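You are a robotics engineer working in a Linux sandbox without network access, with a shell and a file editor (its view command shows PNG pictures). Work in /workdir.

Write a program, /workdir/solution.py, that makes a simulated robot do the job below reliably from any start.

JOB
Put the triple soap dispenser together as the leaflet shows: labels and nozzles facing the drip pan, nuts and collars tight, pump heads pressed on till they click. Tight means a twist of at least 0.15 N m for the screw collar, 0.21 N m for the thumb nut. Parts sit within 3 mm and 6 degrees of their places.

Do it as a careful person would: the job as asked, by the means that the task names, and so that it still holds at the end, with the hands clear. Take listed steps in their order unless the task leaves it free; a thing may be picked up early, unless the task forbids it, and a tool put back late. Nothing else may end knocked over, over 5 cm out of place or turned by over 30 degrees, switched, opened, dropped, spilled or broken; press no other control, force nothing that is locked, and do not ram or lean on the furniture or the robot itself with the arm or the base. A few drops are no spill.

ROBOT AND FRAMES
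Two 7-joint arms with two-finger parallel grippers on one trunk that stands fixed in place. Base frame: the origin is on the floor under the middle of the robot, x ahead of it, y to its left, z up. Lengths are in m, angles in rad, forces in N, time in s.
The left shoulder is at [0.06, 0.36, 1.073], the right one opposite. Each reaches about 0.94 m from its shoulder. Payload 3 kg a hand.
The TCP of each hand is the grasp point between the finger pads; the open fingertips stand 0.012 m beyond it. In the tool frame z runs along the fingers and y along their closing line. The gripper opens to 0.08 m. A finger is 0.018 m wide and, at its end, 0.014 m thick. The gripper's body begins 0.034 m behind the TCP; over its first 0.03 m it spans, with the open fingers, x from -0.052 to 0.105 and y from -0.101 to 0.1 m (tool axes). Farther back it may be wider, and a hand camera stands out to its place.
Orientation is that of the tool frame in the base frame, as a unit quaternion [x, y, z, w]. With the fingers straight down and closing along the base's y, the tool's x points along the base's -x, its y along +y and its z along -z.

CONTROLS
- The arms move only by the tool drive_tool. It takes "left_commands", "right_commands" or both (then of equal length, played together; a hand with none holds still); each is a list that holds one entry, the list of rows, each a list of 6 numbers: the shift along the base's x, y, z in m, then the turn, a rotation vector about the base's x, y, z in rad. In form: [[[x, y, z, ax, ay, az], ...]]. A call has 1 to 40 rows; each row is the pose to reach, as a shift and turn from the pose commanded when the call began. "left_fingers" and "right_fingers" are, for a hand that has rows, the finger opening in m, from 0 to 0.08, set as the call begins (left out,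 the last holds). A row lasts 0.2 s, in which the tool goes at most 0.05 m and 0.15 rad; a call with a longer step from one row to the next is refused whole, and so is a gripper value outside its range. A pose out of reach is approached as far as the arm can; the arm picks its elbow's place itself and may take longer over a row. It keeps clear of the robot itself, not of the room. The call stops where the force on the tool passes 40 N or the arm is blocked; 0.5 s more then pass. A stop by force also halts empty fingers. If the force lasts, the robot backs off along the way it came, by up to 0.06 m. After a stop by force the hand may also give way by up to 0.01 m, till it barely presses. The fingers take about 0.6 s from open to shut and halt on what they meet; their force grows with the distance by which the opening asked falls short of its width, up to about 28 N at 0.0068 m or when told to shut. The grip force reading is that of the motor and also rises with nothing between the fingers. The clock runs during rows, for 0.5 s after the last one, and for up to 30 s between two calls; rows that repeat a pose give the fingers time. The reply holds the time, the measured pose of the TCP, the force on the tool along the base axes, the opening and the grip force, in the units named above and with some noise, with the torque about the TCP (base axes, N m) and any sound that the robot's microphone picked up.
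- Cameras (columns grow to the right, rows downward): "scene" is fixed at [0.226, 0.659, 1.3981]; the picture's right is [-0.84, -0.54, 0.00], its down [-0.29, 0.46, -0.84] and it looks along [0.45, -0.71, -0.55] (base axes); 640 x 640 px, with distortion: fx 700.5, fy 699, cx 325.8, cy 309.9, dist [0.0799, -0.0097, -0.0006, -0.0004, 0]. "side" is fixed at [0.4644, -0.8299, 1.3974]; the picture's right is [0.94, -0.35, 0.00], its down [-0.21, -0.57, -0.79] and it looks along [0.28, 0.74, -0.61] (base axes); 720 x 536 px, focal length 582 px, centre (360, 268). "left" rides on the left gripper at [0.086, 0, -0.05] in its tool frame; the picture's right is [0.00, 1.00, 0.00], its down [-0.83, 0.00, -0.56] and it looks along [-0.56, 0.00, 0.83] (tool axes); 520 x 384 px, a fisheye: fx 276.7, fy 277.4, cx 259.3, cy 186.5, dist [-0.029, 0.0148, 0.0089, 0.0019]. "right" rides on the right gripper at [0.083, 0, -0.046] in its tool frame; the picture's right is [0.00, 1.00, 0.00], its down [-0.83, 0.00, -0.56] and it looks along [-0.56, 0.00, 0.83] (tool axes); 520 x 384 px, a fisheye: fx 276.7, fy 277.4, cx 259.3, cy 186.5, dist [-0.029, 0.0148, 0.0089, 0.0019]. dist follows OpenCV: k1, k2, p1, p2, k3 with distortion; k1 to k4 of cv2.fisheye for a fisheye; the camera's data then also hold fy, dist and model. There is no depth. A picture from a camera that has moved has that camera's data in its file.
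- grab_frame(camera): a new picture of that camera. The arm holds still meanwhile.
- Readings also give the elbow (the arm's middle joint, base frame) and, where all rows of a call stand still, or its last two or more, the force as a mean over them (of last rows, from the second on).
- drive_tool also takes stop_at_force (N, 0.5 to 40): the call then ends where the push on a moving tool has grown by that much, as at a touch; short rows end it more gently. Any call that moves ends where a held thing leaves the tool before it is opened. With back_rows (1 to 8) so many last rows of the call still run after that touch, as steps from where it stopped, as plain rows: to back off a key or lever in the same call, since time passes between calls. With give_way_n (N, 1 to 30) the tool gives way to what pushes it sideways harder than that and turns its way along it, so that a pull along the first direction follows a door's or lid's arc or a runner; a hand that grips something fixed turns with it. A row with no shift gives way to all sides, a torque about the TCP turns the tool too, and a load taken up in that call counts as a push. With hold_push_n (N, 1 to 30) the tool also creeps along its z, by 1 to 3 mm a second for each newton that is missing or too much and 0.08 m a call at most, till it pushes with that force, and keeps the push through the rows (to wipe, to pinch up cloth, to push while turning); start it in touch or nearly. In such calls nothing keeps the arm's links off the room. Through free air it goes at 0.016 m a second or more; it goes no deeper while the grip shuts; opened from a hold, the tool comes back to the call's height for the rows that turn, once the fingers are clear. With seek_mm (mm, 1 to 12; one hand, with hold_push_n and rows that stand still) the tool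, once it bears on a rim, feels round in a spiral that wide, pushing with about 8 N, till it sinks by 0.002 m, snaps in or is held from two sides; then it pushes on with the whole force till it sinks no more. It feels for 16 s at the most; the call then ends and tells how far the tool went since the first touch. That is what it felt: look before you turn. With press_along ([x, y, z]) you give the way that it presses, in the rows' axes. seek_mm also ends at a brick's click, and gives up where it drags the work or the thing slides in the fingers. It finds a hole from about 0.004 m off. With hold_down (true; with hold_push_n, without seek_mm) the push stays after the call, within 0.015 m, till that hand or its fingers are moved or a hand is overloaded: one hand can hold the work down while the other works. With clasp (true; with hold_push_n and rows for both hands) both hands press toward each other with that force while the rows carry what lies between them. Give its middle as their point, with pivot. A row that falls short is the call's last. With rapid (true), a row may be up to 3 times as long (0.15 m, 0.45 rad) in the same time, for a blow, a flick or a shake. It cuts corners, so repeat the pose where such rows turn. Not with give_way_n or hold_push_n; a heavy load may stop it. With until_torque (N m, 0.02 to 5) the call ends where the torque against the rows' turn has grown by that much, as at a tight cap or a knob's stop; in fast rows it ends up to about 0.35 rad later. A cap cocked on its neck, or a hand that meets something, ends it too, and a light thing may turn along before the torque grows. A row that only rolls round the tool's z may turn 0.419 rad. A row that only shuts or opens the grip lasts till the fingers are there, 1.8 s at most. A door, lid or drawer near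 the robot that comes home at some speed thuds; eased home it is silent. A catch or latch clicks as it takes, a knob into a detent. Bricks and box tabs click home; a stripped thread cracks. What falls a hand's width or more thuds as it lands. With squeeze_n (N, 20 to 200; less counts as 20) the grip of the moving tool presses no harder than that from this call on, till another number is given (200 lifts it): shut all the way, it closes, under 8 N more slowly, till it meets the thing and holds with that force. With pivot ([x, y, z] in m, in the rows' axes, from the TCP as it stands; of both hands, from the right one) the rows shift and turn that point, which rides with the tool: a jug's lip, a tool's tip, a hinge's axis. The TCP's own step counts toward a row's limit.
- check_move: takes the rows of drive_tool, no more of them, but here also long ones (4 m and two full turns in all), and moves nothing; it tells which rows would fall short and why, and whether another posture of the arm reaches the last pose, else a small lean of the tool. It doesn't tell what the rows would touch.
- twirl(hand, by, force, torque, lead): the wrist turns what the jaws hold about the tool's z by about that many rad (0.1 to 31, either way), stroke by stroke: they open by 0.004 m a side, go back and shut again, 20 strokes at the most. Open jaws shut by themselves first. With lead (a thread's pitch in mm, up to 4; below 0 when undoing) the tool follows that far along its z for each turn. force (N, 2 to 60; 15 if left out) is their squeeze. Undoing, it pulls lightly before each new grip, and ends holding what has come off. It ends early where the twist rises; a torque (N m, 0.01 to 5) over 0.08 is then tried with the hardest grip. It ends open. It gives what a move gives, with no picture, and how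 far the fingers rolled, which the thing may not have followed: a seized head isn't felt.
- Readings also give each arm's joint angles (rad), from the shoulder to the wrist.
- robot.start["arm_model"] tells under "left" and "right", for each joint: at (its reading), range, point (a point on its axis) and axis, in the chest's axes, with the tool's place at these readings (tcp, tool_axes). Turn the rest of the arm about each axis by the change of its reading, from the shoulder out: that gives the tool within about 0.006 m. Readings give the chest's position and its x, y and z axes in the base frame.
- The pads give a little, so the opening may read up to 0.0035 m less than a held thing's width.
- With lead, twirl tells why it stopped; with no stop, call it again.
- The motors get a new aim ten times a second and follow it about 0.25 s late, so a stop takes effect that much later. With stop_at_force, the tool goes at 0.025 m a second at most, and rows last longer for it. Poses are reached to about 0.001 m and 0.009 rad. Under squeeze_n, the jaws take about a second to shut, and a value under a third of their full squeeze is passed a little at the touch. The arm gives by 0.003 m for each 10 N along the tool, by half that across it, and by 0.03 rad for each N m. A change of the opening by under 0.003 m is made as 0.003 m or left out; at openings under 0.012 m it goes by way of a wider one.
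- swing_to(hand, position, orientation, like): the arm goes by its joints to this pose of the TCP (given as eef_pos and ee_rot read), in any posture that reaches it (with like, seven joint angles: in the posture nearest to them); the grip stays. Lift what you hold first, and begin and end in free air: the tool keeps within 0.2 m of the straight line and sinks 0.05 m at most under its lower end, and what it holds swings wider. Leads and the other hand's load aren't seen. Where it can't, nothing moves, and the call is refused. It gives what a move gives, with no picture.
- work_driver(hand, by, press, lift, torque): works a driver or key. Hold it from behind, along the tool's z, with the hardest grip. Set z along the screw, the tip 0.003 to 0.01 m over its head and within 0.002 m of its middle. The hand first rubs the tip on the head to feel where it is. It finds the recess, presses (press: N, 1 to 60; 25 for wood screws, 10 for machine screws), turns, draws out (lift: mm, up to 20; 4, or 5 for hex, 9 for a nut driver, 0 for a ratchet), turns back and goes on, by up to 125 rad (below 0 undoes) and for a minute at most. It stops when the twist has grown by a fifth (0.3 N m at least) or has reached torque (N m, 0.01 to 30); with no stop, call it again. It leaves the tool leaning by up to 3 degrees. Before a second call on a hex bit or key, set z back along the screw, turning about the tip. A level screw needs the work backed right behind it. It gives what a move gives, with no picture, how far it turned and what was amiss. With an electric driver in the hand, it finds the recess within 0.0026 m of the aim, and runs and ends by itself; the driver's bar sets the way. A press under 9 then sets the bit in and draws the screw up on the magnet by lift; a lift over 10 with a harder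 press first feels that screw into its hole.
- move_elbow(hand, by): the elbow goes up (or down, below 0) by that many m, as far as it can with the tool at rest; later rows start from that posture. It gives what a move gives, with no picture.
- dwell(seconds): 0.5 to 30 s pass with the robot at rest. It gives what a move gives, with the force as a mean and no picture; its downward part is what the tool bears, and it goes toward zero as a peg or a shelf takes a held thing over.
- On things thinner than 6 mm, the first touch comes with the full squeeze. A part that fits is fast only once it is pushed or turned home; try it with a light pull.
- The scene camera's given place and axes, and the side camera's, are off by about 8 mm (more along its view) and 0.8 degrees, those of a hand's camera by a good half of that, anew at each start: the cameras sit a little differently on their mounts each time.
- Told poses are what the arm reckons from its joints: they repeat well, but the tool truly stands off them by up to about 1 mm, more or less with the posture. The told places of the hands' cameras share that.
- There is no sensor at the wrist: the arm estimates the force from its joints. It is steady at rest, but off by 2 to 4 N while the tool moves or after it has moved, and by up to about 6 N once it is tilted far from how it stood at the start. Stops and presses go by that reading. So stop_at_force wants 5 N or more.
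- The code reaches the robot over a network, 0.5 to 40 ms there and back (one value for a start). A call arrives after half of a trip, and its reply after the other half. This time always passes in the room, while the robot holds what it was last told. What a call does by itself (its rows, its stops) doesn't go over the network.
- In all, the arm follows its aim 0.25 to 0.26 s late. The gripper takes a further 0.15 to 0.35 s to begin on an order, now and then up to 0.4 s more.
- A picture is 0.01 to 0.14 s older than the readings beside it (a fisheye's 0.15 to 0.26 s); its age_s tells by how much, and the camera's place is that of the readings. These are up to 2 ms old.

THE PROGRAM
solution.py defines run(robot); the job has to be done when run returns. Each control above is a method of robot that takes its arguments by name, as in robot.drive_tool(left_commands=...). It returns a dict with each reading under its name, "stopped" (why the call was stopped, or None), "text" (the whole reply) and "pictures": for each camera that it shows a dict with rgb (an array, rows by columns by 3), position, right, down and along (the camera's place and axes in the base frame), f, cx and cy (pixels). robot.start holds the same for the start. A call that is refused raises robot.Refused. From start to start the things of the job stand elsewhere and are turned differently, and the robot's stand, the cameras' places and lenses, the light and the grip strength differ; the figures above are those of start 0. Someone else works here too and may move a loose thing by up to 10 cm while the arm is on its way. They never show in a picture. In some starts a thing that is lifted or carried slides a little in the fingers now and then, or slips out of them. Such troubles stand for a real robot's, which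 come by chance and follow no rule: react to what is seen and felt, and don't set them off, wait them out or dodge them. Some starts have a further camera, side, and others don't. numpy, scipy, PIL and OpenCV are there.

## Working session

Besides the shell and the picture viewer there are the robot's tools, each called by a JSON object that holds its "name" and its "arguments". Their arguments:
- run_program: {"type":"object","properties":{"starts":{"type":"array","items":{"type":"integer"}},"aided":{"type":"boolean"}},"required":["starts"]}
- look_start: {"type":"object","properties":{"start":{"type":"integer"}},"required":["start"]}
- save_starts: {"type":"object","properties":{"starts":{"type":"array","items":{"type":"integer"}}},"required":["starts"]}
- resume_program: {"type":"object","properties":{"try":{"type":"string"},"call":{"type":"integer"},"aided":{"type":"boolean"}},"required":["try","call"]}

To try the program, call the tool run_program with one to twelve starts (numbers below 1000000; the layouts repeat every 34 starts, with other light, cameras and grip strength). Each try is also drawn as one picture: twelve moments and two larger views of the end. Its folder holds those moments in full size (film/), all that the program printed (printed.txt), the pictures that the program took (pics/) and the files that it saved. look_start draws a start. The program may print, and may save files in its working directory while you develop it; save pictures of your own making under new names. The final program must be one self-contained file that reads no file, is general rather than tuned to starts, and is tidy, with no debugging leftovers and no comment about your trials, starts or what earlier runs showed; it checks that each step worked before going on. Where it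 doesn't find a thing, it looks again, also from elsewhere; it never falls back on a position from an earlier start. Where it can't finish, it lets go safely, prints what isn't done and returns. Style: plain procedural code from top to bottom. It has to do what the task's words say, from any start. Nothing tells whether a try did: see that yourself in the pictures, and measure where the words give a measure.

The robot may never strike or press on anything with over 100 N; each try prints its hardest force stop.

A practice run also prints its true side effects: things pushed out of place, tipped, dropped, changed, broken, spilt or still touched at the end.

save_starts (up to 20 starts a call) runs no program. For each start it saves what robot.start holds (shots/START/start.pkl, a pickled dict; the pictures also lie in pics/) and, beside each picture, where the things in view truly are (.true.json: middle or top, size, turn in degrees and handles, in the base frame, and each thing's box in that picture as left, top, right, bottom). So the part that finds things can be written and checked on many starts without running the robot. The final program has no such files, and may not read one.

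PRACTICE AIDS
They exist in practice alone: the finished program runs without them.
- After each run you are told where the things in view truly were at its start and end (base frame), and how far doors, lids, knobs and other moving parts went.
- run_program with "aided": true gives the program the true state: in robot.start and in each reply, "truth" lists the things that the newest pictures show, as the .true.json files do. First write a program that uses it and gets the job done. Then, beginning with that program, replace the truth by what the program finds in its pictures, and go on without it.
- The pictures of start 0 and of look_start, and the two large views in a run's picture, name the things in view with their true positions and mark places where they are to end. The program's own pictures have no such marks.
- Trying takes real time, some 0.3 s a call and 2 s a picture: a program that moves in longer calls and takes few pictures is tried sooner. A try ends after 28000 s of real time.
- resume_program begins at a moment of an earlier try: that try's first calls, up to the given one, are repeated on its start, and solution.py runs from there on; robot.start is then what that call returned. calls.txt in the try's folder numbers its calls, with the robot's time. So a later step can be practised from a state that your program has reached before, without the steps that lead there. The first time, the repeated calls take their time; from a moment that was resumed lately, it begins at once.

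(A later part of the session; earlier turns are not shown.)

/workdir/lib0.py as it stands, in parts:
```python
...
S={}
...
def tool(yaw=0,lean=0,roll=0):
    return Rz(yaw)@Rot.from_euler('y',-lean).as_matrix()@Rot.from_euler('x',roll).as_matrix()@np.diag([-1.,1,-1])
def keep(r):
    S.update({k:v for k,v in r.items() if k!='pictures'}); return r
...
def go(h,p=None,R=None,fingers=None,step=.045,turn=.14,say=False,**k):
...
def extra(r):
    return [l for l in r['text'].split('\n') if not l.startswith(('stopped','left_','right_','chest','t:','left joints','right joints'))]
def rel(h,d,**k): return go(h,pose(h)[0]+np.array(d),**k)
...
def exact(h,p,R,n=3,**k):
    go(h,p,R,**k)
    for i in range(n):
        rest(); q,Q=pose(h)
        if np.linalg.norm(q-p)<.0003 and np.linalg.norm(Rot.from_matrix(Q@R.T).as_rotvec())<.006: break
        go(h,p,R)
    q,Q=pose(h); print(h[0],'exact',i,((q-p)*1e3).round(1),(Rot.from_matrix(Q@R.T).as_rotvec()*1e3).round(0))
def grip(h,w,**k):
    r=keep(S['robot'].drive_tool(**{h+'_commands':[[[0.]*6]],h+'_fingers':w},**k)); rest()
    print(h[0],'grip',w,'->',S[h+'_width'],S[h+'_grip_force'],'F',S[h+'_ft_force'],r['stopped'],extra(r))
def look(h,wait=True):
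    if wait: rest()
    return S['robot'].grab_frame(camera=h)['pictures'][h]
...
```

View /workdir/v/a.png

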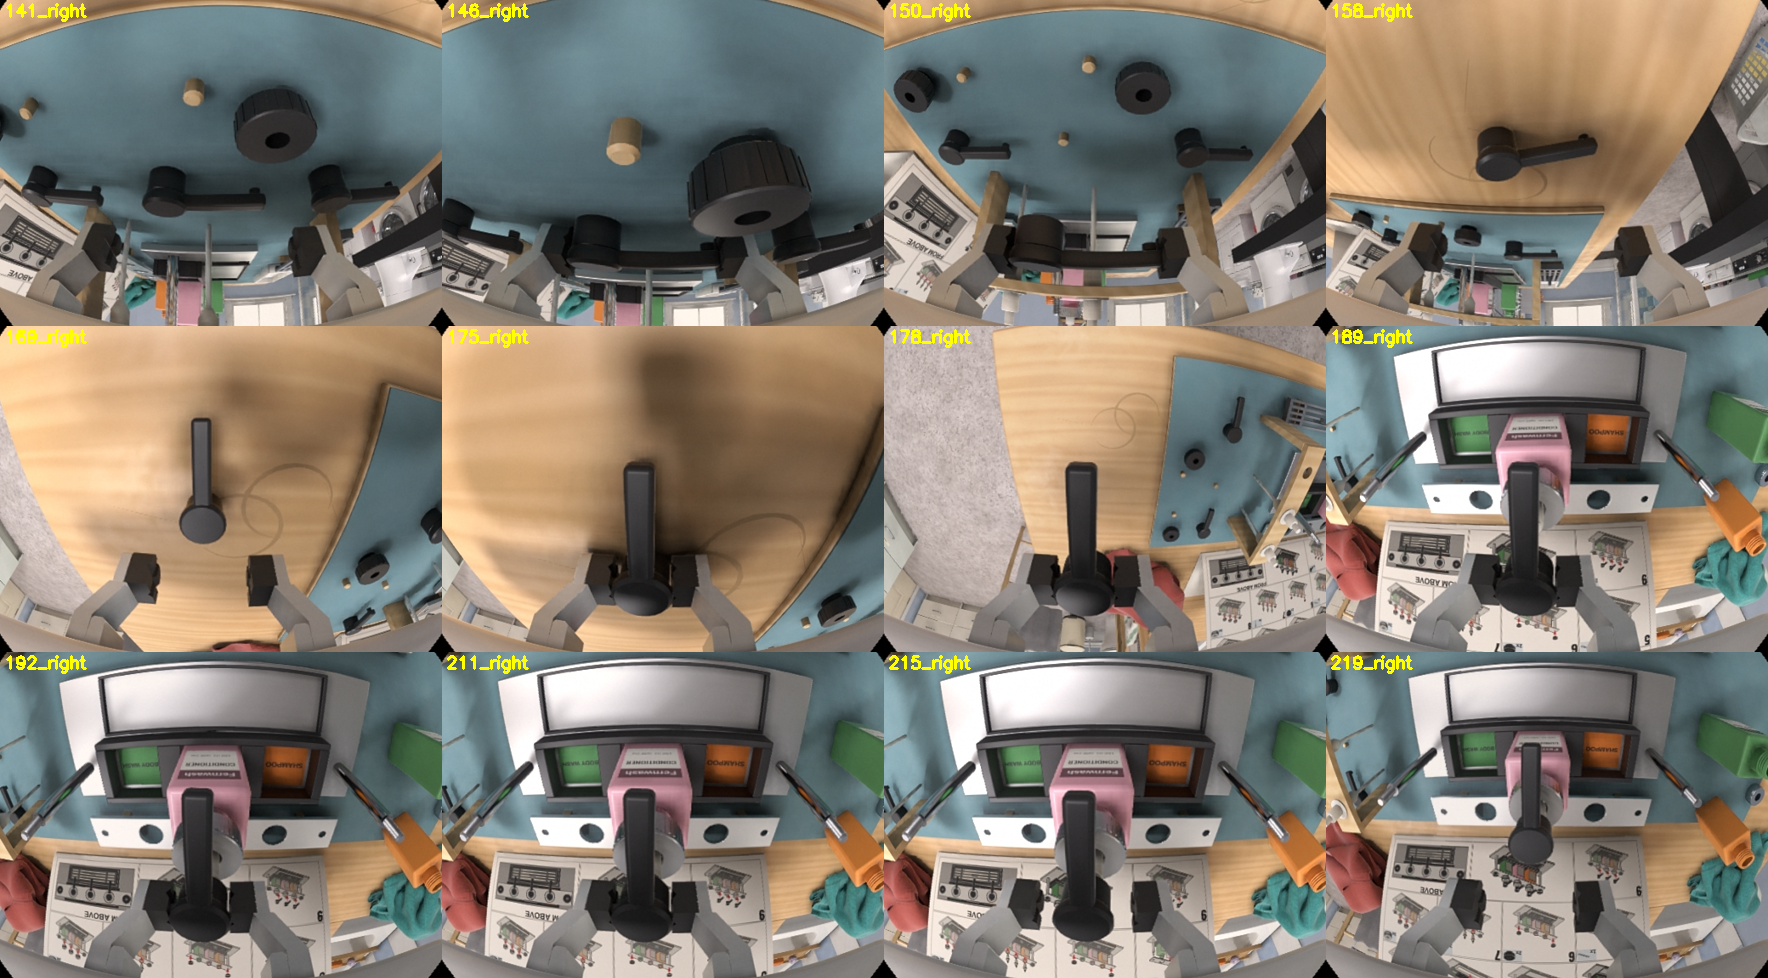

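```bash
cd /workdir && tail -2 runs/012_start22/calls.txt; cat > e.py <<'EOF'
def hd(): print('     ',[(t['centre'],t['yaw'],t['tilt']) for t in S['truth'] if ('head' in t['name'] or 'dip' in t['name']) and t['centre'][1]>-.1])
def main(robot):
    pi=np.pi; A=np.array; rad=np.radians
    L=A([.0003,-.0007,0]); Rr=A([-.0004,-.0006,0])
    h='right'; R=tool(0); t=A([.7655,0,.92+.012])+Rr
    exact(h,t+[0,0,.02],R,fingers=0); look(h); hd()
    go(h,t-[0,0,.02],R,stop_at_force=6,say=True); hd()
    for f in (10,15,20,25,30):
        r=keep(robot.drive_tool(right_commands=[[[0.]*6]*6],hold_push_n=f)); print(f,S['right_eef_pos'],S['right_ft_force'],r['stopped'],extra(r)); hd()
        if 'click' in r['text']: break
    rel(h,[0,0,.04],say=True); look(h); hd()
    go(h,t-[0,0,.02],R,stop_at_force=6,say=True); hd()
    rel(h,[0,0,.04],say=True); grip(h,.04); c=A([.7655,0,.911])+Rr
    go(h,c,R,stop_at_force=6,say=True); grip(h,0); hd()
    for a in (.1,.3): go(h,c,tool(a),say=True); print(S['right_ft_torque']); hd()
    go(h,c,tool(0),say=True); hd()
    rel(h,[0,0,.004],stop_at_force=5,say=True); hd()
    grip(h,.04); rel(h,[0,0,.04],say=True); look(h); hd()
EOF
cat lib0.py e.py > solution.py
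```

```text
188 259.5 s dwell
189 259.5 s grab_frame
```

{"name": "resume_program", "arguments": {"try": "012_start22", "call": 189, "aided": true}}

```text
start 22: the program ran to its end; ended at 295 s after 34 calls; force stops 0; side effects: none; picture: runs/013_start22/film.png
truly, at the start (base frame, m): shampoo flask middle [0.857, 0.271, 0.807], turned 130.0 degrees; dip tube pump middle [0.654, -0.223, 0.818], turned -90.0 degrees; conditioner flask middle [0.635, 0.225, 0.807], turned -96.0 degrees; dip tube pump middle [0.72, -0.223, 0.818], turned -90.0 degrees; body wash flask middle [0.728, 0.225, 0.807], turned -87.0 degrees; dip tube pump middle [0.786, -0.223, 0.818], turned -90.0 degrees; lock bar middle [0.848, 0.0, 0.764], turned -90.0 degrees; drip pan middle [0.605, 0.1, 0.758], turned -90.0 degrees; drip grate middle [0.605, -0.114, 0.773], turned -90.0 degrees; screw collar middle [0.747, 0.369, 0.757], turned 13.0 degrees; pump head middle [0.63, -0.29, 0.759], turned -90.0 degrees; screw collar middle [0.675, 0.319, 0.757], turned -169.0 degrees; pump head middle [0.72, -0.29, 0.759], turned -90.0 degrees; screw collar middle [0.815, 0.363, 0.757], turned -73.0 degrees; pump head middle [0.81, -0.29, 0.759], turned -90.0 degrees; thumb nut middle [0.692, -0.34, 0.757], turned 149.0 degrees
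truly, at the end (base frame, m): shampoo flask middle [0.857, 0.271, 0.807], turned 130.0 degrees; dip tube pump middle [0.765, -0.001, 0.842], turned -61.0 degrees; conditioner flask middle [0.765, 0.0, 0.819], turned -91.0 degrees; dip tube pump middle [0.72, -0.223, 0.818], turned -90.0 degrees; body wash flask middle [0.728, 0.225, 0.807], turned -87.0 degrees; dip tube pump middle [0.786, -0.223, 0.818], turned -90.0 degrees; lock bar middle [0.848, 0.0, 0.764], turned -90.0 degrees; drip pan middle [0.605, 0.1, 0.758], turned -90.0 degrees; drip grate middle [0.605, -0.114, 0.773], turned -90.0 degrees; screw collar middle [0.747, 0.369, 0.757], turned 13.0 degrees; pump head middle [0.63, -0.29, 0.759], turned -90.0 degrees; screw collar middle [0.765, 0.0, 0.873], turned 159.0 degrees; pump head middle [0.745, 0.0, 0.905], turned -91.0 degrees; screw collar middle [0.815, 0.363, 0.757], turned -73.0 degrees; pump head middle [0.81, -0.29, 0.759], turned -90.0 degrees; thumb nut middle [0.692, -0.34, 0.757], turned 149.0 degrees
42], -60.0, 0), ([0.746, 0.0, 0.911], -91.0, 0)]
10 [0.7651, -0.0002, 0.9325] [-0.9, 0.3, 9.5] None []
      [([0.766, 0.0, 0.842], -60.0, 0), ([0.746, 0.001, 0.91], -91.0, 0)]
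15 [0.7652, -0.0004, 0.9318] [-2.2, -0.1, 14.2] None []
      [([0.766, 0.0, 0.842], -60.0, 0), ([0.746, 0.001, 0.909], -91.0, 0)]
20 [0.7654, -0.0002, 0.9276] [-3.6, -1.2, 19.1] None ['heard: snap']
      [([0.766, 0.0, 0.842], -60.0, 0), ([0.746, 0.001, 0.905], -91.0, 0)]
25 [0.7655, -0.0001, 0.9275] [-5.2, -2.2, 24.8] None []
      [([0.766, 0.0, 0.842], -60.0, 0), ([0.747, 0.001, 0.905], -91.0, 0)]
30 [0.7657, 0.0, 0.9276] [-6.6, -3.1, 29.1] None []
      [([0.767, 0.0, 0.842], -60.0, 0), ([0.747, 0.001, 0.905], -91.0, 0)]
r to [0.7657 0.     0.9676] err [ -1.2  -0.4 -21.9] [-4. 10.  0.] F [0.2, 0.3, -1.9] w 0.0  []
      [([0.766, 0.0, 0.842], -60.0, 0), ([0.746, 0.001, 0.905], -91.0, 0)]
r to [ 7.651e-01 -6.000e-04  9.120e-01] err [ 0.   0.  15.6] [-6. -2.  0.] F [2.2, -0.4, 0.7] w 0.0 stopped in row 1 (right hand): the force on the tool changed by as muc []
      [([0.766, 0.0, 0.842], -60.0, 0), ([0.746, 0.001, 0.905], -91.0, 0)]
r to [ 7.651e-01 -6.000e-04  9.676e-01] err [-0.5  0.1 -1.2] [-0.  2. -0.] F [1.3, -0.6, 0.2] w 0.0  []
r grip 0.04 -> 0.04 0.1 F [0.4, -0.2, 0.3] None []
r to [ 7.651e-01 -6.000e-04  9.110e-01] err [-0.1 -0.3  0.2] [2. 4. 0.] F [0.5, 1.3, 1.3] w 0.04  []
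r grip 0 -> 0.0227 33.6 F [0.8, 1.3, 1.3] None []
      [([0.766, 0.0, 0.842], -60.0, 0), ([0.746, 0.0, 0.905], -91.0, 0)]
r to [ 7.651e-01 -6.000e-04  9.110e-01] err [ 0.  -0.1  0.5] [ 4. -4.  0.] F [0.0, 0.4, 0.3] w 0.0227  []
[-0.23, 0.02, 0.03]
      [([0.766, 0.0, 0.842], -58.0, 0), ([0.746, -0.002, 0.905], -85.0, 1)]
r to [ 7.651e-01 -6.000e-04  9.110e-01] err [0.5 0.  0.4] [-5. -5. -3.] F [0.0, -0.6, 3.1] w 0.0227  []
[-0.22, 0.23, -0.03]
      [([0.766, 0.0, 0.842], -58.0, 1), ([0.747, -0.006, 0.905], -74.0, 0)]
r to [ 7.651e-01 -6.000e-04  9.110e-01] err [0.  0.4 0.3] [0. 2. 0.] F [-0.9, -1.7, 4.2] w 0.0227  []
      [([0.766, 0.0, 0.842], -62.0, 0), ([0.746, 0.0, 0.905], -91.0, 0)]
r to [ 7.651e-01 -2.000e-04  9.153e-01] err [ 0.  -0.1 -1.2] [0. 2. 0.] F [1.0, -1.0, 0.1] w 0.0227  []
      [([0.766, 0.0, 0.845], -62.0, 0), ([0.746, 0.0, 0.908], -91.0, 0)]
r grip 0.04 -> 0.0396 0.0 F [0.9, -0.9, 0.6] None []
r to [ 7.651e-01 -3.000e-04  9.540e-01] err [-0.1  0.  -0. ] [-2. -0.  0.] F [-0.7, -0.9, 0.1] w 0.0396  []
      [([0.765, -0.001, 0.842], -61.0, 0), ([0.745, 0.0, 0.905], -91.0, 1)]
```

```bash
cd /workdir
mkdir -p src && cat > src/a_head.py <<'EOF'
"""Assembles the triple soap dispenser with two arms, guided by the hand cameras."""
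import itertools

import cv2
import numpy as np
from scipy.optimize import least_squares
from scipy.spatial.transform import Rotation

HANDS = ('left', 'right')
SHOULDER = {'left': np.array([0.06, 0.36, 1.073]), 'right': np.array([0.06, -0.36, 1.073])}
SIDE = {'left': 1, 'right': -1}
UP = np.array([0.0, 0.0, 1.0])

state = {}


# ---------------------------------------------------------------- poses

def turn(axis, angle):
    return Rotation.from_rotvec(np.asarray(axis, float) * angle).as_matrix()


def pose(position=(0, 0, 0), rotation=None):
    matrix = np.eye(4)
    matrix[:3, 3] = position
    if rotation is not None:
        matrix[:3, :3] = rotation
    return matrix


def shifted(matrix, shift):
    return pose(shift) @ matrix


def nudged(matrix, step):
    """The pose after a shift and a turn, both given in its own axes."""
    return matrix @ pose(step[:3], Rotation.from_rotvec(step[3:]).as_matrix())


def apply(matrix, points):
    return points @ matrix[:3, :3].T + matrix[:3, 3]


def gap(a, b):
    """Distance and angle between two poses."""
    cosine = (np.trace(a[:3, :3].T @ b[:3, :3]) - 1) / 2
    return np.linalg.norm(a[:3, 3] - b[:3, 3]), np.arccos(np.clip(cosine, -1, 1))


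def unit(vectors):
    return vectors / (np.linalg.norm(vectors, axis=-1, keepdims=True) + 1e-12)


def downward(yaw=0.0, lean=0.0):
    """Tool axes with the fingers down; at yaw 0 the camera is on the robot's side, and lean lowers it."""
    return turn(UP, yaw) @ turn((0, 1, 0), -lean) @ np.diag([-1.0, 1.0, -1.0])

EOF
cat > src/b_move.py <<'EOF'

# ---------------------------------------------------------------- arms

def call(control, **arguments):
    reply = getattr(state['robot'], control)(**arguments)
    state['readings'].update(reply)
    return reply


def tool_pose(hand):
    readings = state['readings']
    return pose(readings[hand + '_eef_pos'], Rotation.from_quat(readings[hand + '_ee_rot']).as_matrix())


def opening(hand):
    return state['readings'][hand + '_width']


def wrist_point(hand, tools):
    """Where the forearm ends when the hand is at these poses."""
    along = tools[..., :3, 2]
    flange = tools[..., :3, 3] - 0.207 * along
    inward = SHOULDER[hand] - flange
    return flange + 0.088 * unit(inward - along * np.sum(inward * along, axis=-1, keepdims=True))


def wrist_roll(hand, tools):
    """The last joint's angle, about, counted from the middle of its range."""
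    seen = np.einsum('...ij,...i->...j', tools[..., :3, :3], SHOULDER[hand] - tools[..., :3, 3])
    angle = np.arctan2(seen[..., 1], seen[..., 0]) + SIDE[hand] * np.pi / 4
    return (angle + np.pi) % (2 * np.pi) - np.pi


def in_reach(hand, tools):
    stretch = np.linalg.norm(wrist_point(hand, tools) - SHOULDER[hand], axis=-1)
    return (stretch < 0.708) & (abs(wrist_roll(hand, tools)) < 2.7)


def between(hand, start, end, step, angle_step=0.14):
    """Poses on the straight way from start to end; the wrist rolls the way its range allows."""
    axis = np.cross(start[:3, 2], end[:3, 2])
    swing = np.arctan2(np.linalg.norm(axis), start[:3, 2] @ end[:3, 2])
    rest = (turn(unit(axis), swing) @ start[:3, :3]).T @ end[:3, :3]
    roll = np.arctan2(rest[1, 0], rest[0, 0])
    roll += 2 * np.pi * round((wrist_roll(hand, start) - wrist_roll(hand, end) - roll) / (2 * np.pi))
    count = int(max(1, np.ceil(gap(start, end)[0] / step), np.ceil(np.hypot(roll, swing) / angle_step)))
    return [pose(start[:3, 3] + part * (end[:3, 3] - start[:3, 3]),
                 turn(unit(axis), swing * part) @ start[:3, :3] @ turn(UP, roll * part))
            for part in np.arange(1, count + 1) / count]


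def as_rows(start, poses):
    return [[*map(float, p[:3, 3] - start[:3, 3]),
             *map(float, Rotation.from_matrix(p[:3, :3] @ start[:3, :3].T).as_rotvec())] for p in poses]


def forget_aim(hand):
    """After a touch the commanded pose is unknown; it is learnt again from the next free moves."""
    state['aim'][hand] = tool_pose(hand)
    state['free moves'][hand] = 0


def move(hand, *targets, step=0.045, angle_step=0.14, fingers=None, **options):
    """Drives the hand through the targets. Returns why it was stopped, or None."""
    poses = []
    for start, end in zip((state['aim'][hand], *targets), targets):
        poses += between(hand, start, end, step, angle_step)
    if fingers is not None:
        options[hand + '_fingers'] = float(fingers)
    for first in range(0, len(poses), 20):
        chunk = poses[first:first + 20]
        reply = call('drive_tool', **{hand + '_commands': [as_rows(state['aim'][hand], chunk)]}, **options)
        state['aim'][hand] = chunk[-1]
        if reply['stopped']:
            forget_aim(hand)
            return reply['stopped']
    state['free moves'][hand] += 1
    miss = np.linalg.inv(targets[-1]) @ tool_pose(hand)
    trust = 1.0 if gap(np.eye(4), miss)[0] > 0.002 else max(0.25, 1 / state['free moves'][hand])
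    state['aim'][hand] = nudged(targets[-1], trust * np.r_[miss[:3, 3], Rotation.from_matrix(miss[:3, :3]).as_rotvec()])
    return None

EOF
cat > e.py <<'EOF'
import json
def shot(h,name):
    call('dwell',seconds=.5); r=state['robot'].grab_frame(camera=h)
    T=tool_pose(h)
    print(name,h,T[:3,3].round(3),'roll',round(float(wrist_roll(h,T)),2),state['readings'][h+'_joint angles'])
def run(robot):
    state.update(robot=robot,readings=dict(robot.start),aim={}); state['free moves']={}
    for h in HANDS: forget_aim(h)
    T=robot.start['truth']; T=T['things'] if isinstance(T,dict) else T
    y0=[t for t in T if t['name']=='lock bar'][0]['centre'][1]; pi=np.pi
    park={h:pose((.45,SIDE[h]*.5,1.08),downward()) for h in HANDS}
    move('right',park['right'],fingers=.08)
    for h,views in (('left',[(.55,.1-y0,1.08,0,0),(.64,.03,.98,0,0),(.72,.1,.98,-pi/2,0),(.72,.38,1.02,-pi/2,0),(.76,.3,1.02,-pi,0),(.64,.32,1.02,0,-.2),(.7,.2,1.02,pi/2-.3,0)]),
                    ('right',[(.55,-.1-y0,1.08,0,0),(.64,-.03,.98,0,0),(.72,-.1,.98,pi/2,0),(.72,-.35,.98,pi/2,0),(.76,-.25,1.0,pi,0),(.64,-.32,1.0,0,-.2),(.7,-.15,1.0,-pi/2+.3,0)])):
        for i,(x,y,z,yaw,lean) in enumerate(views):
            P=pose((x,y+y0,z),downward(yaw,lean))
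            for k in range(30):
                if in_reach(h,P): break
                d=SHOULDER[h]-P[:3,3]; d[2]=0; P=shifted(P,.005*unit(d))
            s=move(h,P,fingers=.08)
            if s or gap(P,tool_pose(h))[0]>.002: print('!!',s,gap(P,tool_pose(h)))
            shot(h,i)
        move(h,park[h])
EOF
cat src/a_head.py src/b_move.py e.py > solution.py
```

```text
(no output)
```

{"name": "run_program", "arguments": {"starts": [0,2,3,4,11,14,16,19,24,25,28,32], "aided": true}}

```text
start 0: the program ran to its end; ended at 66 s after 47 calls; force stops 0; side effects: none; picture: runs/014_start0/film.png
truly, at the start (base frame, m): shampoo flask middle [0.854, 0.127, 0.807], turned -107.0 degrees; dip tube pump middle [0.654, -0.323, 0.818], turned -90.0 degrees; conditioner flask middle [0.68, 0.339, 0.764], turned -4.0 degrees; dip tube pump middle [0.72, -0.323, 0.818], turned -90.0 degrees; body wash flask middle [0.719, 0.107, 0.807], turned -154.0 degrees; dip tube pump middle [0.786, -0.323, 0.818], turned -90.0 degrees; lock bar middle [0.848, -0.1, 0.764], turned -90.0 degrees; drip pan middle [0.605, 0.0, 0.758], turned -90.0 degrees; drip grate middle [0.605, -0.214, 0.773], turned -90.0 degrees; screw collar middle [0.636, 0.201, 0.757], turned -60.0 degrees; pump head middle [0.631, -0.442, 0.759], turned -103.0 degrees; screw collar middle [0.739, 0.268, 0.757], turned 119.0 degrees; pump head middle [0.727, -0.401, 0.759], turned -177.0 degrees; screw collar middle [0.804, 0.227, 0.757], turned -163.0 degrees; pump head middle [0.81, -0.39, 0.759], turned -90.0 degrees; thumb nut middle [0.669, -0.38, 0.757], turned 27.0 degrees
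truly, at the end (base frame, m): shampoo flask middle [0.854, 0.127, 0.807], turned -107.0 degrees; dip tube pump middle [0.654, -0.323, 0.818], turned -90.0 degrees; conditioner flask middle [0.68, 0.339, 0.764], turned -4.0 degrees; dip tube pump middle [0.72, -0.323, 0.818], turned -90.0 degrees; body wash flask middle [0.719, 0.107, 0.807], turned -154.0 degrees; dip tube pump middle [0.786, -0.323, 0.818], turned -90.0 degrees; lock bar middle [0.848, -0.1, 0.764], turned -90.0 degrees; drip pan middle [0.605, 0.0, 0.758], turned -90.0 degrees; drip grate middle [0.605, -0.214, 0.773], turned -90.0 degrees; screw collar middle [0.636, 0.201, 0.757], turned -60.0 degrees; pump head middle [0.631, -0.442, 0.759], turned -103.0 degrees; screw collar middle [0.739, 0.268, 0.757], turned 119.0 degrees; pump head middle [0.727, -0.401, 0.759], turned -177.0 degrees; screw collar middle [0.804, 0.227, 0.757], turned -163.0 degrees; pump head middle [0.81, -0.39, 0.759], turned -90.0 degrees; thumb nut middle [0.669, -0.38, 0.757], turned 27.0 degrees
0 left [0.549 0.1   1.08 ] roll 1.27 [0.442, 0.014, 0.047, 2.03, 0.0, 1.1, 0.489]
1 left [ 0.641 -0.069  0.981] roll 1.42 [0.562, 0.63, 0.099, 1.391, -0.065, 1.124, 0.67]
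2 left [0.721 0.    0.98 ] roll -0.28 [0.295, 0.78, 0.318, 1.173, -0.239, 1.225, -0.962]
3 left [0.721 0.279 1.02 ] roll -0.66 [-0.115, 0.414, 0.278, 1.653, -0.126, 1.093, -1.372]
4 left [0.76  0.199 1.02 ] roll -2.13 [-0.147, 0.642, 0.515, 1.354, -0.318, 1.225, -2.756]
5 left [0.64  0.221 1.02 ] roll 1.02 [0.12, 0.305, 0.113, 1.763, 0.012, 1.269, 0.225]
6 left [0.7   0.1   1.019] roll 2.44 [0.396, 0.483, -0.012, 1.525, 0.003, 1.133, 1.655]
0 right [ 0.55 -0.1   1.08] roll -1.28 [0.229, 0.017, 0.264, 2.023, -0.016, 1.107, 0.503]
1 right [ 0.641 -0.129  0.98 ] roll -1.16 [0.188, 0.328, 0.208, 1.878, -0.084, 0.944, 0.435]
2 right [ 0.72  -0.199  0.981] roll 0.54 [-0.073, 0.511, 0.374, 1.627, -0.206, 1.044, -1.208]
3 right [ 0.72  -0.449  0.98 ] roll 0.92 [-0.379, 0.456, 0.283, 1.696, -0.145, 1.009, -1.616]
4 right [ 0.76 -0.35  1.  ] roll 2.34 [-0.407, 0.6, 0.545, 1.485, -0.328, 1.148, -2.944]
5 right [ 0.64 -0.42  1.  ] roll -0.68 [-0.18, 0.29, 0.091, 1.836, -0.049, 1.222, -0.072]
6 right [ 0.7  -0.25  1.  ] roll -2.23 [0.14, 0.37, 0.035, 1.752, -0.012, 1.021, 1.447]

start 2: the program ran to its end; ended at 63 s after 47 calls; force stops 0; side effects: none; picture: runs/014_start2/film.png
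truly, at the start (base frame, m): shampoo flask middle [0.839, 0.448, 0.764], turned -93.0 degrees; dip tube pump middle [0.654, -0.223, 0.818], turned -90.0 degrees; conditioner flask middle [0.773, 0.442, 0.764], turned -23.0 degrees; dip tube pump middle [0.72, -0.223, 0.818], turned -90.0 degrees; body wash flask middle [0.85, 0.218, 0.807], turned 0.0 degrees; dip tube pump middle [0.786, -0.223, 0.818], turned -90.0 degrees; lock bar middle [0.848, 0.0, 0.764], turned -90.0 degrees; drip pan middle [0.58, 0.121, 0.758], turned -90.0 degrees; drip grate middle [0.605, -0.114, 0.773], turned -90.0 degrees; screw collar middle [0.651, 0.25, 0.757], turned 28.0 degrees; pump head middle [0.621, -0.273, 0.759], turned -89.0 degrees; screw collar middle [0.761, 0.299, 0.757], turned -37.0 degrees; pump head middle [0.697, -0.292, 0.759], turned 176.0 degrees; screw collar middle [0.82, 0.315, 0.757], turned -90.0 degrees; pump head middle [0.81, -0.29, 0.759], turned -90.0 degrees; thumb nut middle [0.638, -0.343, 0.757], turned 170.0 degrees
truly, at the end (base frame, m): shampoo flask middle [0.839, 0.448, 0.764], turned -93.0 degrees; dip tube pump middle [0.654, -0.223, 0.818], turned -90.0 degrees; conditioner flask middle [0.773, 0.442, 0.764], turned -23.0 degrees; dip tube pump middle [0.72, -0.223, 0.818], turned -90.0 degrees; body wash flask middle [0.85, 0.218, 0.807], turned 0.0 degrees; dip tube pump middle [0.786, -0.223, 0.818], turned -90.0 degrees; lock bar middle [0.848, 0.0, 0.764], turned -90.0 degrees; drip pan middle [0.58, 0.121, 0.758], turned -90.0 degrees; drip grate middle [0.605, -0.114, 0.773], turned -90.0 degrees; screw collar middle [0.651, 0.25, 0.757], turned 28.0 degrees; pump head middle [0.621, -0.273, 0.759], turned -89.0 degrees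; screw collar middle [0.761, 0.299, 0.757], turned -37.0 degrees; pump head middle [0.697, -0.292, 0.759], turned 176.0 degrees; screw collar middle [0.82, 0.315, 0.757], turned -90.0 degrees; pump head middle [0.81, -0.29, 0.759], turned -90.0 degrees; thumb nut middle [0.638, -0.343, 0.757], turned 170.0 degrees
0 left [0.55 0.1  1.08] roll 1.28 [0.37, 0.016, 0.119, 2.026, -0.002, 1.1, 0.49]
1 left [0.64  0.03  0.979] roll 1.3 [0.41, 0.449, 0.124, 1.691, -0.063, 1.005, 0.557]
2 left [0.72  0.1   0.979] roll -0.41 [0.124, 0.611, 0.325, 1.461, -0.209, 1.11, -1.086]
3 left [0.72  0.38  1.019] roll -0.82 [-0.241, 0.396, 0.246, 1.674, -0.113, 1.089, -1.534]
4 left [0.76 0.3  1.02] roll -2.27 [-0.291, 0.576, 0.49, 1.452, -0.279, 1.183, -2.904]
5 left [0.64 0.32 1.02] roll 0.86 [-0.021, 0.262, 0.093, 1.824, -0.009, 1.255, 0.077]
6 left [0.699 0.2   1.02 ] roll 2.3 [0.239, 0.38, 0.007, 1.682, -0.002, 1.08, 1.515]
0 right [ 0.55 -0.1   1.08] roll -1.27 [0.264, 0.016, 0.225, 2.026, -0.003, 1.1, 0.49]
1 right [ 0.64  -0.03   0.981] roll -1.3 [0.326, 0.456, 0.222, 1.686, -0.113, 1.012, 0.586]
2 right [ 0.721 -0.099  0.98 ] roll 0.41 [0.056, 0.625, 0.415, 1.461, -0.265, 1.11, -1.054]
3 right [ 0.72  -0.35   0.981] roll 0.77 [-0.293, 0.447, 0.354, 1.721, -0.176, 1.004, -1.45]
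4 right [ 0.76 -0.25  1.  ] roll 2.2 [-0.295, 0.646, 0.6, 1.438, -0.38, 1.173, -2.782]
5 right [ 0.64 -0.32  1.  ] roll -0.85 [-0.086, 0.284, 0.162, 1.85, -0.028, 1.211, 0.087]
6 right [ 0.7  -0.15  1.  ] roll -2.38 [0.257, 0.445, 0.072, 1.639, -0.035, 1.058, 1.611]

start 3: the program ran to its end; ended at 67 s after 47 calls; force stops 0; side effects: none; picture: runs/014_start3/film.png
truly, at the start (base frame, m): shampoo flask middle [0.733, -0.002, 0.807], turned -39.0 degrees; dip tube pump middle [0.654, -0.423, 0.818], turned -90.0 degrees; conditioner flask middle [0.856, 0.021, 0.807], turned -35.0 degrees; dip tube pump middle [0.72, -0.423, 0.818], turned -90.0 degrees; body wash flask middle [0.696, 0.251, 0.764], turned 157.0 degrees; dip tube pump middle [0.786, -0.423, 0.818], turned -90.0 degrees; lock bar middle [0.848, -0.2, 0.764], turned -90.0 degrees; drip pan middle [0.605, -0.1, 0.758], turned -90.0 degrees; drip grate middle [0.605, -0.314, 0.773], turned -90.0 degrees; screw collar middle [0.648, 0.121, 0.757], turned -57.0 degrees; pump head middle [0.63, -0.49, 0.759], turned -90.0 degrees; screw collar middle [0.736, 0.088, 0.757], turned -36.0 degrees; pump head middle [0.72, -0.49, 0.759], turned -90.0 degrees; screw collar middle [0.815, 0.124, 0.757], turned -162.0 degrees; pump head middle [0.639, -0.548, 0.759], turned -40.0 degrees; thumb nut middle [0.72, -0.55, 0.757], turned -90.0 degrees
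truly, at the end (base frame, m): shampoo flask middle [0.733, -0.002, 0.807], turned -39.0 degrees; dip tube pump middle [0.654, -0.423, 0.818], turned -90.0 degrees; conditioner flask middle [0.856, 0.021, 0.807], turned -35.0 degrees; dip tube pump middle [0.72, -0.423, 0.818], turned -90.0 degrees; body wash flask middle [0.696, 0.251, 0.764], turned 157.0 degrees; dip tube pump middle [0.786, -0.423, 0.818], turned -90.0 degrees; lock bar middle [0.848, -0.2, 0.764], turned -90.0 degrees; drip pan middle [0.605, -0.1, 0.758], turned -90.0 degrees; drip grate middle [0.605, -0.314, 0.773], turned -90.0 degrees; screw collar middle [0.648, 0.121, 0.757], turned -57.0 degrees; pump head middle [0.63, -0.49, 0.759], turned -90.0 degrees; screw collar middle [0.736, 0.088, 0.757], turned -36.0 degrees; pump head middle [0.72, -0.49, 0.759], turned -90.0 degrees; screw collar middle [0.815, 0.124, 0.757], turned -162.0 degrees; pump head middle [0.639, -0.548, 0.759], turned -40.0 degrees; thumb nut middle [0.72, -0.55, 0.757], turned -90.0 degrees
0 left [0.55  0.1   1.079] roll 1.27 [0.429, 0.014, 0.059, 2.028, -0.002, 1.098, 0.49]
1 left [ 0.641 -0.169  0.981] roll 1.52 [0.679, 0.953, 0.124, 0.838, -0.103, 1.356, 0.773]
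2 left [ 0.704 -0.088  0.981] roll -0.18 [0.452, 0.956, 0.321, 0.86, -0.269, 1.356, -0.871]
3 left [0.721 0.179 1.02 ] roll -0.52 [0.01, 0.482, 0.314, 1.553, -0.159, 1.129, -1.211]
4 left [0.76 0.1  1.02] roll -2.0 [0.021, 0.77, 0.536, 1.148, -0.379, 1.316, -2.615]
5 left [0.64 0.12 1.02] roll 1.18 [0.262, 0.396, 0.127, 1.63, 0.028, 1.302, 0.375]
6 left [0.699 0.    1.02 ] roll 2.56 [0.543, 0.648, -0.044, 1.255, 0.03, 1.243, 1.763]
!! None (np.float64(0.0023194827009486293), np.float64(0.003464098150935145))
0 right [ 0.549 -0.102  1.08 ] roll -1.27 [0.129, 0.009, 0.358, 2.033, -0.007, 1.1, 0.492]
1 right [ 0.64  -0.228  0.98 ] roll -1.01 [0.005, 0.244, 0.229, 2.002, -0.073, 0.901, 0.274]
2 right [ 0.72  -0.299  0.98 ] roll 0.69 [-0.223, 0.463, 0.367, 1.698, -0.188, 1.023, -1.358]
3 right [ 0.721 -0.548  0.98 ] roll 1.06 [-0.492, 0.524, 0.262, 1.587, -0.152, 1.052, -1.758]
4 right [ 0.76 -0.45  1.  ] roll 2.48 [-0.559, 0.623, 0.564, 1.459, -0.351, 1.159, -3.075]
5 right [ 0.64 -0.52  1.  ] roll -0.52 [-0.319, 0.339, 0.073, 1.765, -0.079, 1.236, -0.213]
6 right [ 0.7   -0.35   0.999] roll -2.07 [-0.002, 0.342, 0.019, 1.794, -0.01, 1.007, 1.286]

start 4: the program ran to its end; ended at 64 s after 47 calls; force stops 0; side effects: none; picture: runs/014_start4/film.png
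truly, at the start (base frame, m): shampoo flask middle [0.62, 0.509, 0.764], turned -171.0 degrees; dip tube pump middle [0.654, -0.173, 0.818], turned -90.0 degrees; conditioner flask middle [0.849, 0.276, 0.807], turned 60.0 degrees; dip tube pump middle [0.72, -0.173, 0.818], turned -90.0 degrees; body wash flask middle [0.814, 0.467, 0.801], turned 25.0 degrees; dip tube pump middle [0.786, -0.173, 0.818], turned -90.0 degrees; lock bar middle [0.848, 0.05, 0.764], turned -90.0 degrees; drip pan middle [0.554, 0.175, 0.757], turned -96.0 degrees; drip grate middle [0.605, -0.064, 0.773], turned -90.0 degrees; screw collar middle [0.7, 0.315, 0.757], turned 58.0 degrees; pump head middle [0.629, -0.301, 0.759], turned -134.0 degrees; screw collar middle [0.733, 0.404, 0.757], turned -64.0 degrees; pump head middle [0.71, -0.228, 0.759], turned 83.0 degrees; screw collar middle [0.82, 0.365, 0.757], turned -90.0 degrees; pump head middle [0.81, -0.24, 0.759], turned -90.0 degrees; thumb nut middle [0.689, -0.303, 0.757], turned 3.0 degrees
truly, at the end (base frame, m): shampoo flask middle [0.62, 0.509, 0.764], turned -171.0 degrees; dip tube pump middle [0.654, -0.173, 0.818], turned -90.0 degrees; conditioner flask middle [0.849, 0.276, 0.807], turned 60.0 degrees; dip tube pump middle [0.72, -0.173, 0.818], turned -90.0 degrees; body wash flask middle [0.814, 0.467, 0.801], turned 25.0 degrees; dip tube pump middle [0.786, -0.173, 0.818], turned -90.0 degrees; lock bar middle [0.848, 0.05, 0.764], turned -90.0 degrees; drip pan middle [0.554, 0.175, 0.757], turned -96.0 degrees; drip grate middle [0.605, -0.064, 0.773], turned -90.0 degrees; screw collar middle [0.7, 0.315, 0.757], turned 58.0 degrees; pump head middle [0.629, -0.301, 0.759], turned -134.0 degrees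; screw collar middle [0.733, 0.404, 0.757], turned -64.0 degrees; pump head middle [0.71, -0.228, 0.759], turned 83.0 degrees; screw collar middle [0.82, 0.365, 0.757], turned -90.0 degrees; pump head middle [0.81, -0.24, 0.759], turned -90.0 degrees; thumb nut middle [0.689, -0.303, 0.757], turned 3.0 degrees
0 left [0.55 0.1  1.08] roll 1.27 [0.251, 0.016, 0.237, 2.026, -0.003, 1.1, 0.49]
1 left [0.64 0.08 0.98] roll 1.24 [0.262, 0.386, 0.211, 1.796, -0.094, 0.97, 0.51]
2 left [0.72 0.15 0.98] roll -0.48 [-0.007, 0.56, 0.391, 1.555, -0.234, 1.077, -1.129]
3 left [0.72  0.43  1.019] roll -0.89 [-0.363, 0.41, 0.3, 1.662, -0.134, 1.093, -1.595]
4 left [0.76  0.349 1.02 ] roll -2.34 [-0.401, 0.579, 0.541, 1.464, -0.309, 1.185, -2.96]
5 left [0.64 0.37 1.02] roll 0.77 [-0.136, 0.258, 0.131, 1.829, -0.035, 1.253, 0.01]
6 left [0.7  0.25 1.02] roll 2.23 [0.122, 0.349, 0.054, 1.73, -0.017, 1.063, 1.454]
0 right [ 0.55 -0.1   1.08] roll -1.27 [0.222, 0.016, 0.265, 2.025, -0.005, 1.1, 0.49]
!! None (np.float64(0.0020024984394500967), np.float64(0.0))
1 right [0.639 0.018 0.981] roll -1.36 [0.356, 0.538, 0.274, 1.564, -0.159, 1.061, 0.67]
2 right [ 0.72 -0.05  0.98] roll 0.34 [0.101, 0.709, 0.473, 1.339, -0.326, 1.173, -0.967]
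3 right [ 0.721 -0.299  0.979] roll 0.69 [-0.279, 0.473, 0.431, 1.702, -0.227, 1.018, -1.34]
4 right [ 0.76 -0.2   1.  ] roll 2.13 [-0.253, 0.702, 0.665, 1.381, -0.443, 1.21, -2.686]
5 right [ 0.64  -0.269  0.999] roll -0.94 [-0.086, 0.304, 0.257, 1.831, -0.051, 1.211, 0.187]
6 right [ 0.7 -0.1  1. ] roll -2.44 [0.279, 0.506, 0.131, 1.546, -0.072, 1.096, 1.698]

start 11: the program ran to its end; ended at 63 s after 47 calls; force stops 0; side effects: none; picture: runs/014_start11/film.png
truly, at the start (base frame, m): shampoo flask middle [0.82, 0.362, 0.802], turned 136.0 degrees; dip tube pump middle [0.654, -0.273, 0.818], turned -90.0 degrees; conditioner flask middle [0.635, 0.175, 0.807], turned -96.0 degrees; dip tube pump middle [0.72, -0.273, 0.818], turned -90.0 degrees; body wash flask middle [0.713, 0.152, 0.807], turned -18.0 degrees; dip tube pump middle [0.786, -0.273, 0.818], turned -90.0 degrees; lock bar middle [0.848, -0.05, 0.764], turned -90.0 degrees; drip pan middle [0.605, 0.05, 0.758], turned -90.0 degrees; drip grate middle [0.605, -0.164, 0.773], turned -90.0 degrees; screw collar middle [0.731, 0.31, 0.757], turned -97.0 degrees; pump head middle [0.63, -0.34, 0.759], turned -90.0 degrees; screw collar middle [0.673, 0.319, 0.757], turned -88.0 degrees; pump head middle [0.72, -0.34, 0.759], turned -90.0 degrees; screw collar middle [0.783, 0.282, 0.757], turned 7.0 degrees; pump head middle [0.75, -0.423, 0.759], turned 4.0 degrees; thumb nut middle [0.669, -0.384, 0.757], turned 101.0 degrees
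truly, at the end (base frame, m): shampoo flask middle [0.82, 0.362, 0.802], turned 136.0 degrees; dip tube pump middle [0.654, -0.273, 0.818], turned -90.0 degrees; conditioner flask middle [0.635, 0.175, 0.807], turned -96.0 degrees; dip tube pump middle [0.72, -0.273, 0.818], turned -90.0 degrees; body wash flask middle [0.713, 0.152, 0.807], turned -18.0 degrees; dip tube pump middle [0.786, -0.273, 0.818], turned -90.0 degrees; lock bar middle [0.848, -0.05, 0.764], turned -90.0 degrees; drip pan middle [0.605, 0.05, 0.758], turned -90.0 degrees; drip grate middle [0.605, -0.164, 0.773], turned -90.0 degrees; screw collar middle [0.731, 0.31, 0.757], turned -97.0 degrees; pump head middle [0.63, -0.34, 0.759], turned -90.0 degrees; screw collar middle [0.673, 0.319, 0.757], turned -88.0 degrees; pump head middle [0.72, -0.34, 0.759], turned -90.0 degrees; screw collar middle [0.783, 0.282, 0.757], turned 7.0 degrees; pump head middle [0.75, -0.423, 0.759], turned 4.0 degrees; thumb nut middle [0.669, -0.384, 0.757], turned 101.0 degrees
0 left [0.549 0.1   1.08 ] roll 1.27 [0.274, 0.012, 0.215, 2.03, -0.003, 1.098, 0.49]
1 left [ 0.641 -0.02   0.979] roll 1.36 [0.394, 0.543, 0.227, 1.555, -0.133, 1.059, 0.656]
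2 left [0.72 0.05 0.98] roll -0.35 [0.133, 0.702, 0.431, 1.337, -0.3, 1.168, -0.979]
3 left [0.72 0.33 1.02] roll -0.74 [-0.279, 0.412, 0.38, 1.672, -0.171, 1.091, -1.419]
4 left [0.76  0.25  1.019] roll -2.19 [-0.291, 0.634, 0.606, 1.405, -0.37, 1.222, -2.784]
5 left [0.64  0.27  1.019] roll 0.94 [-0.033, 0.281, 0.197, 1.805, -0.024, 1.258, 0.175]
6 left [0.7   0.149 1.02 ] roll 2.38 [0.206, 0.429, 0.133, 1.613, -0.065, 1.103, 1.628]
!! None (np.float64(0.002090454496036667), np.float64(0.0019999993333836108))
0 right [ 0.549 -0.102  1.081] roll -1.27 [0.195, 0.01, 0.29, 2.032, -0.003, 1.101, 0.487]
1 right [ 0.64 -0.08  0.98] roll -1.24 [0.218, 0.386, 0.258, 1.798, -0.12, 0.969, 0.525]
2 right [ 0.72 -0.15  0.98] roll 0.47 [-0.044, 0.569, 0.436, 1.553, -0.262, 1.077, -1.11]
3 right [ 0.72 -0.4   0.98] roll 0.85 [-0.374, 0.452, 0.36, 1.714, -0.182, 1.007, -1.52]
4 right [ 0.76 -0.3   1.  ] roll 2.27 [-0.382, 0.628, 0.611, 1.47, -0.375, 1.168, -2.852]
5 right [ 0.64 -0.37  1.  ] roll -0.76 [-0.166, 0.281, 0.164, 1.854, -0.051, 1.211, 0.016]
6 right [ 0.7   -0.2    0.999] roll -2.3 [0.126, 0.405, 0.138, 1.705, -0.066, 1.038, 1.555]

start 14: the program ran to its end; ended at 59 s after 47 calls; force stops 0; side effects: none; picture: runs/014_start14/film.png
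truly, at the start (base frame, m): shampoo flask middle [0.819, 0.459, 0.764], turned 78.0 degrees; dip tube pump middle [0.654, -0.223, 0.818], turned -90.0 degrees; conditioner flask middle [0.731, 0.24, 0.807], turned 179.0 degrees; dip tube pump middle [0.72, -0.223, 0.818], turned -90.0 degrees; body wash flask middle [0.707, 0.43, 0.798], turned 26.0 degrees; dip tube pump middle [0.786, -0.223, 0.818], turned -90.0 degrees; lock bar middle [0.848, 0.0, 0.764], turned -90.0 degrees; drip pan middle [0.556, 0.187, 0.757], turned -96.0 degrees; drip grate middle [0.605, -0.114, 0.773], turned -90.0 degrees; screw collar middle [0.814, 0.246, 0.757], turned -118.0 degrees; pump head middle [0.64, -0.35, 0.759], turned 120.0 degrees; screw collar middle [0.72, 0.358, 0.757], turned -113.0 degrees; pump head middle [0.723, -0.268, 0.759], turned -93.0 degrees; screw collar middle [0.766, 0.303, 0.757], turned 3.0 degrees; pump head middle [0.81, -0.29, 0.759], turned -90.0 degrees; thumb nut middle [0.738, -0.327, 0.757], turned 5.0 degrees
truly, at the end (base frame, m): shampoo flask middle [0.819, 0.459, 0.764], turned 78.0 degrees; dip tube pump middle [0.654, -0.223, 0.818], turned -90.0 degrees; conditioner flask middle [0.731, 0.24, 0.807], turned 179.0 degrees; dip tube pump middle [0.72, -0.223, 0.818], turned -90.0 degrees; body wash flask middle [0.707, 0.43, 0.798], turned 26.0 degrees; dip tube pump middle [0.786, -0.223, 0.818], turned -90.0 degrees; lock bar middle [0.848, 0.0, 0.764], turned -90.0 degrees; drip pan middle [0.556, 0.187, 0.757], turned -96.0 degrees; drip grate middle [0.605, -0.114, 0.773], turned -90.0 degrees; screw collar middle [0.814, 0.246, 0.757], turned -118.0 degrees; pump head middle [0.64, -0.35, 0.759], turned 120.0 degrees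; screw collar middle [0.72, 0.358, 0.757], turned -113.0 degrees; pump head middle [0.723, -0.268, 0.759], turned -93.0 degrees; screw collar middle [0.766, 0.303, 0.757], turned 3.0 degrees; pump head middle [0.81, -0.29, 0.759], turned -90.0 degrees; thumb nut middle [0.738, -0.327, 0.757], turned 5.0 degrees
0 left [0.55 0.1  1.08] roll 1.27 [0.351, 0.014, 0.138, 2.028, -0.002, 1.1, 0.489]
1 left [0.64  0.031 0.979] roll 1.3 [0.394, 0.45, 0.141, 1.689, -0.073, 1.007, 0.56]
2 left [0.72  0.1   0.979] roll -0.41 [0.11, 0.613, 0.344, 1.461, -0.216, 1.107, -1.08]
3 left [0.72 0.38 1.02] roll -0.82 [-0.26, 0.396, 0.267, 1.676, -0.113, 1.086, -1.532]
4 left [0.76 0.3  1.02] roll -2.27 [-0.302, 0.581, 0.506, 1.449, -0.291, 1.192, -2.897]
5 left [0.64  0.319 1.02 ] roll 0.86 [-0.033, 0.265, 0.106, 1.819, -0.012, 1.264, 0.084]
6 left [0.699 0.2   1.02 ] roll 2.3 [0.229, 0.377, 0.019, 1.689, -0.009, 1.07, 1.524]
0 right [ 0.55  -0.099  1.08 ] roll -1.27 [0.194, 0.017, 0.298, 2.025, -0.009, 1.101, 0.494]
1 right [ 0.64  -0.031  0.98 ] roll -1.3 [0.272, 0.463, 0.284, 1.686, -0.15, 1.016, 0.609]
2 right [ 0.72 -0.1   0.98] roll 0.41 [0.012, 0.635, 0.473, 1.459, -0.309, 1.122, -1.028]
3 right [ 0.72 -0.35  0.98] roll 0.77 [-0.346, 0.457, 0.415, 1.719, -0.215, 1.009, -1.424]
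4 right [ 0.76  -0.251  1.   ] roll 2.2 [-0.353, 0.674, 0.682, 1.433, -0.438, 1.192, -2.752]
5 right [ 0.64 -0.32  1.  ] roll -0.85 [-0.148, 0.288, 0.234, 1.847, -0.054, 1.215, 0.108]
6 right [ 0.7  -0.15  1.  ] roll -2.37 [0.173, 0.452, 0.169, 1.634, -0.082, 1.063, 1.635]

start 16: the program ran to its end; ended at 68 s after 47 calls; force stops 0; side effects: none; picture: runs/014_start16/film.png
truly, at the start (base frame, m): shampoo flask middle [0.837, 0.513, 0.798], turned 175.0 degrees; dip tube pump middle [0.654, -0.123, 0.818], turned -90.0 degrees; conditioner flask middle [0.635, 0.325, 0.807], turned -96.0 degrees; dip tube pump middle [0.72, -0.123, 0.818], turned -90.0 degrees; body wash flask middle [0.72, 0.339, 0.807], turned -108.0 degrees; dip tube pump middle [0.786, -0.123, 0.818], turned -90.0 degrees; lock bar middle [0.848, 0.1, 0.764], turned -90.0 degrees; drip pan middle [0.55, 0.224, 0.755], turned -90.0 degrees; drip grate middle [0.605, -0.014, 0.773], turned -90.0 degrees; screw collar middle [0.637, 0.401, 0.757], turned 46.0 degrees; pump head middle [0.63, -0.19, 0.759], turned -90.0 degrees; screw collar middle [0.83, 0.363, 0.757], turned -142.0 degrees; pump head middle [0.641, -0.261, 0.759], turned -52.0 degrees; screw collar middle [0.66, 0.464, 0.757], turned -72.0 degrees; pump head middle [0.794, -0.189, 0.759], turned 64.0 degrees; thumb nut middle [0.708, -0.191, 0.757], turned -117.0 degrees
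truly, at the end (base frame, m): shampoo flask middle [0.837, 0.513, 0.798], turned 175.0 degrees; dip tube pump middle [0.654, -0.123, 0.818], turned -90.0 degrees; conditioner flask middle [0.635, 0.325, 0.807], turned -96.0 degrees; dip tube pump middle [0.72, -0.123, 0.818], turned -90.0 degrees; body wash flask middle [0.72, 0.339, 0.807], turned -108.0 degrees; dip tube pump middle [0.786, -0.123, 0.818], turned -90.0 degrees; lock bar middle [0.848, 0.1, 0.764], turned -90.0 degrees; drip pan middle [0.55, 0.224, 0.755], turned -90.0 degrees; drip grate middle [0.605, -0.014, 0.773], turned -90.0 degrees; screw collar middle [0.637, 0.401, 0.757], turned 46.0 degrees; pump head middle [0.63, -0.19, 0.759], turned -90.0 degrees; screw collar middle [0.83, 0.363, 0.757], turned -142.0 degrees; pump head middle [0.641, -0.261, 0.759], turned -52.0 degrees; screw collar middle [0.66, 0.464, 0.757], turned -72.0 degrees; pump head middle [0.794, -0.189, 0.759], turned 64.0 degrees; thumb nut middle [0.708, -0.191, 0.757], turned -117.0 degrees
0 left [0.55  0.101 1.08 ] roll 1.27 [0.19, 0.014, 0.297, 2.028, -0.005, 1.101, 0.489]
1 left [0.639 0.128 0.981] roll 1.17 [0.159, 0.326, 0.239, 1.883, -0.094, 0.944, 0.442]
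2 left [0.72  0.199 0.98 ] roll -0.55 [-0.096, 0.518, 0.401, 1.623, -0.225, 1.049, -1.201]
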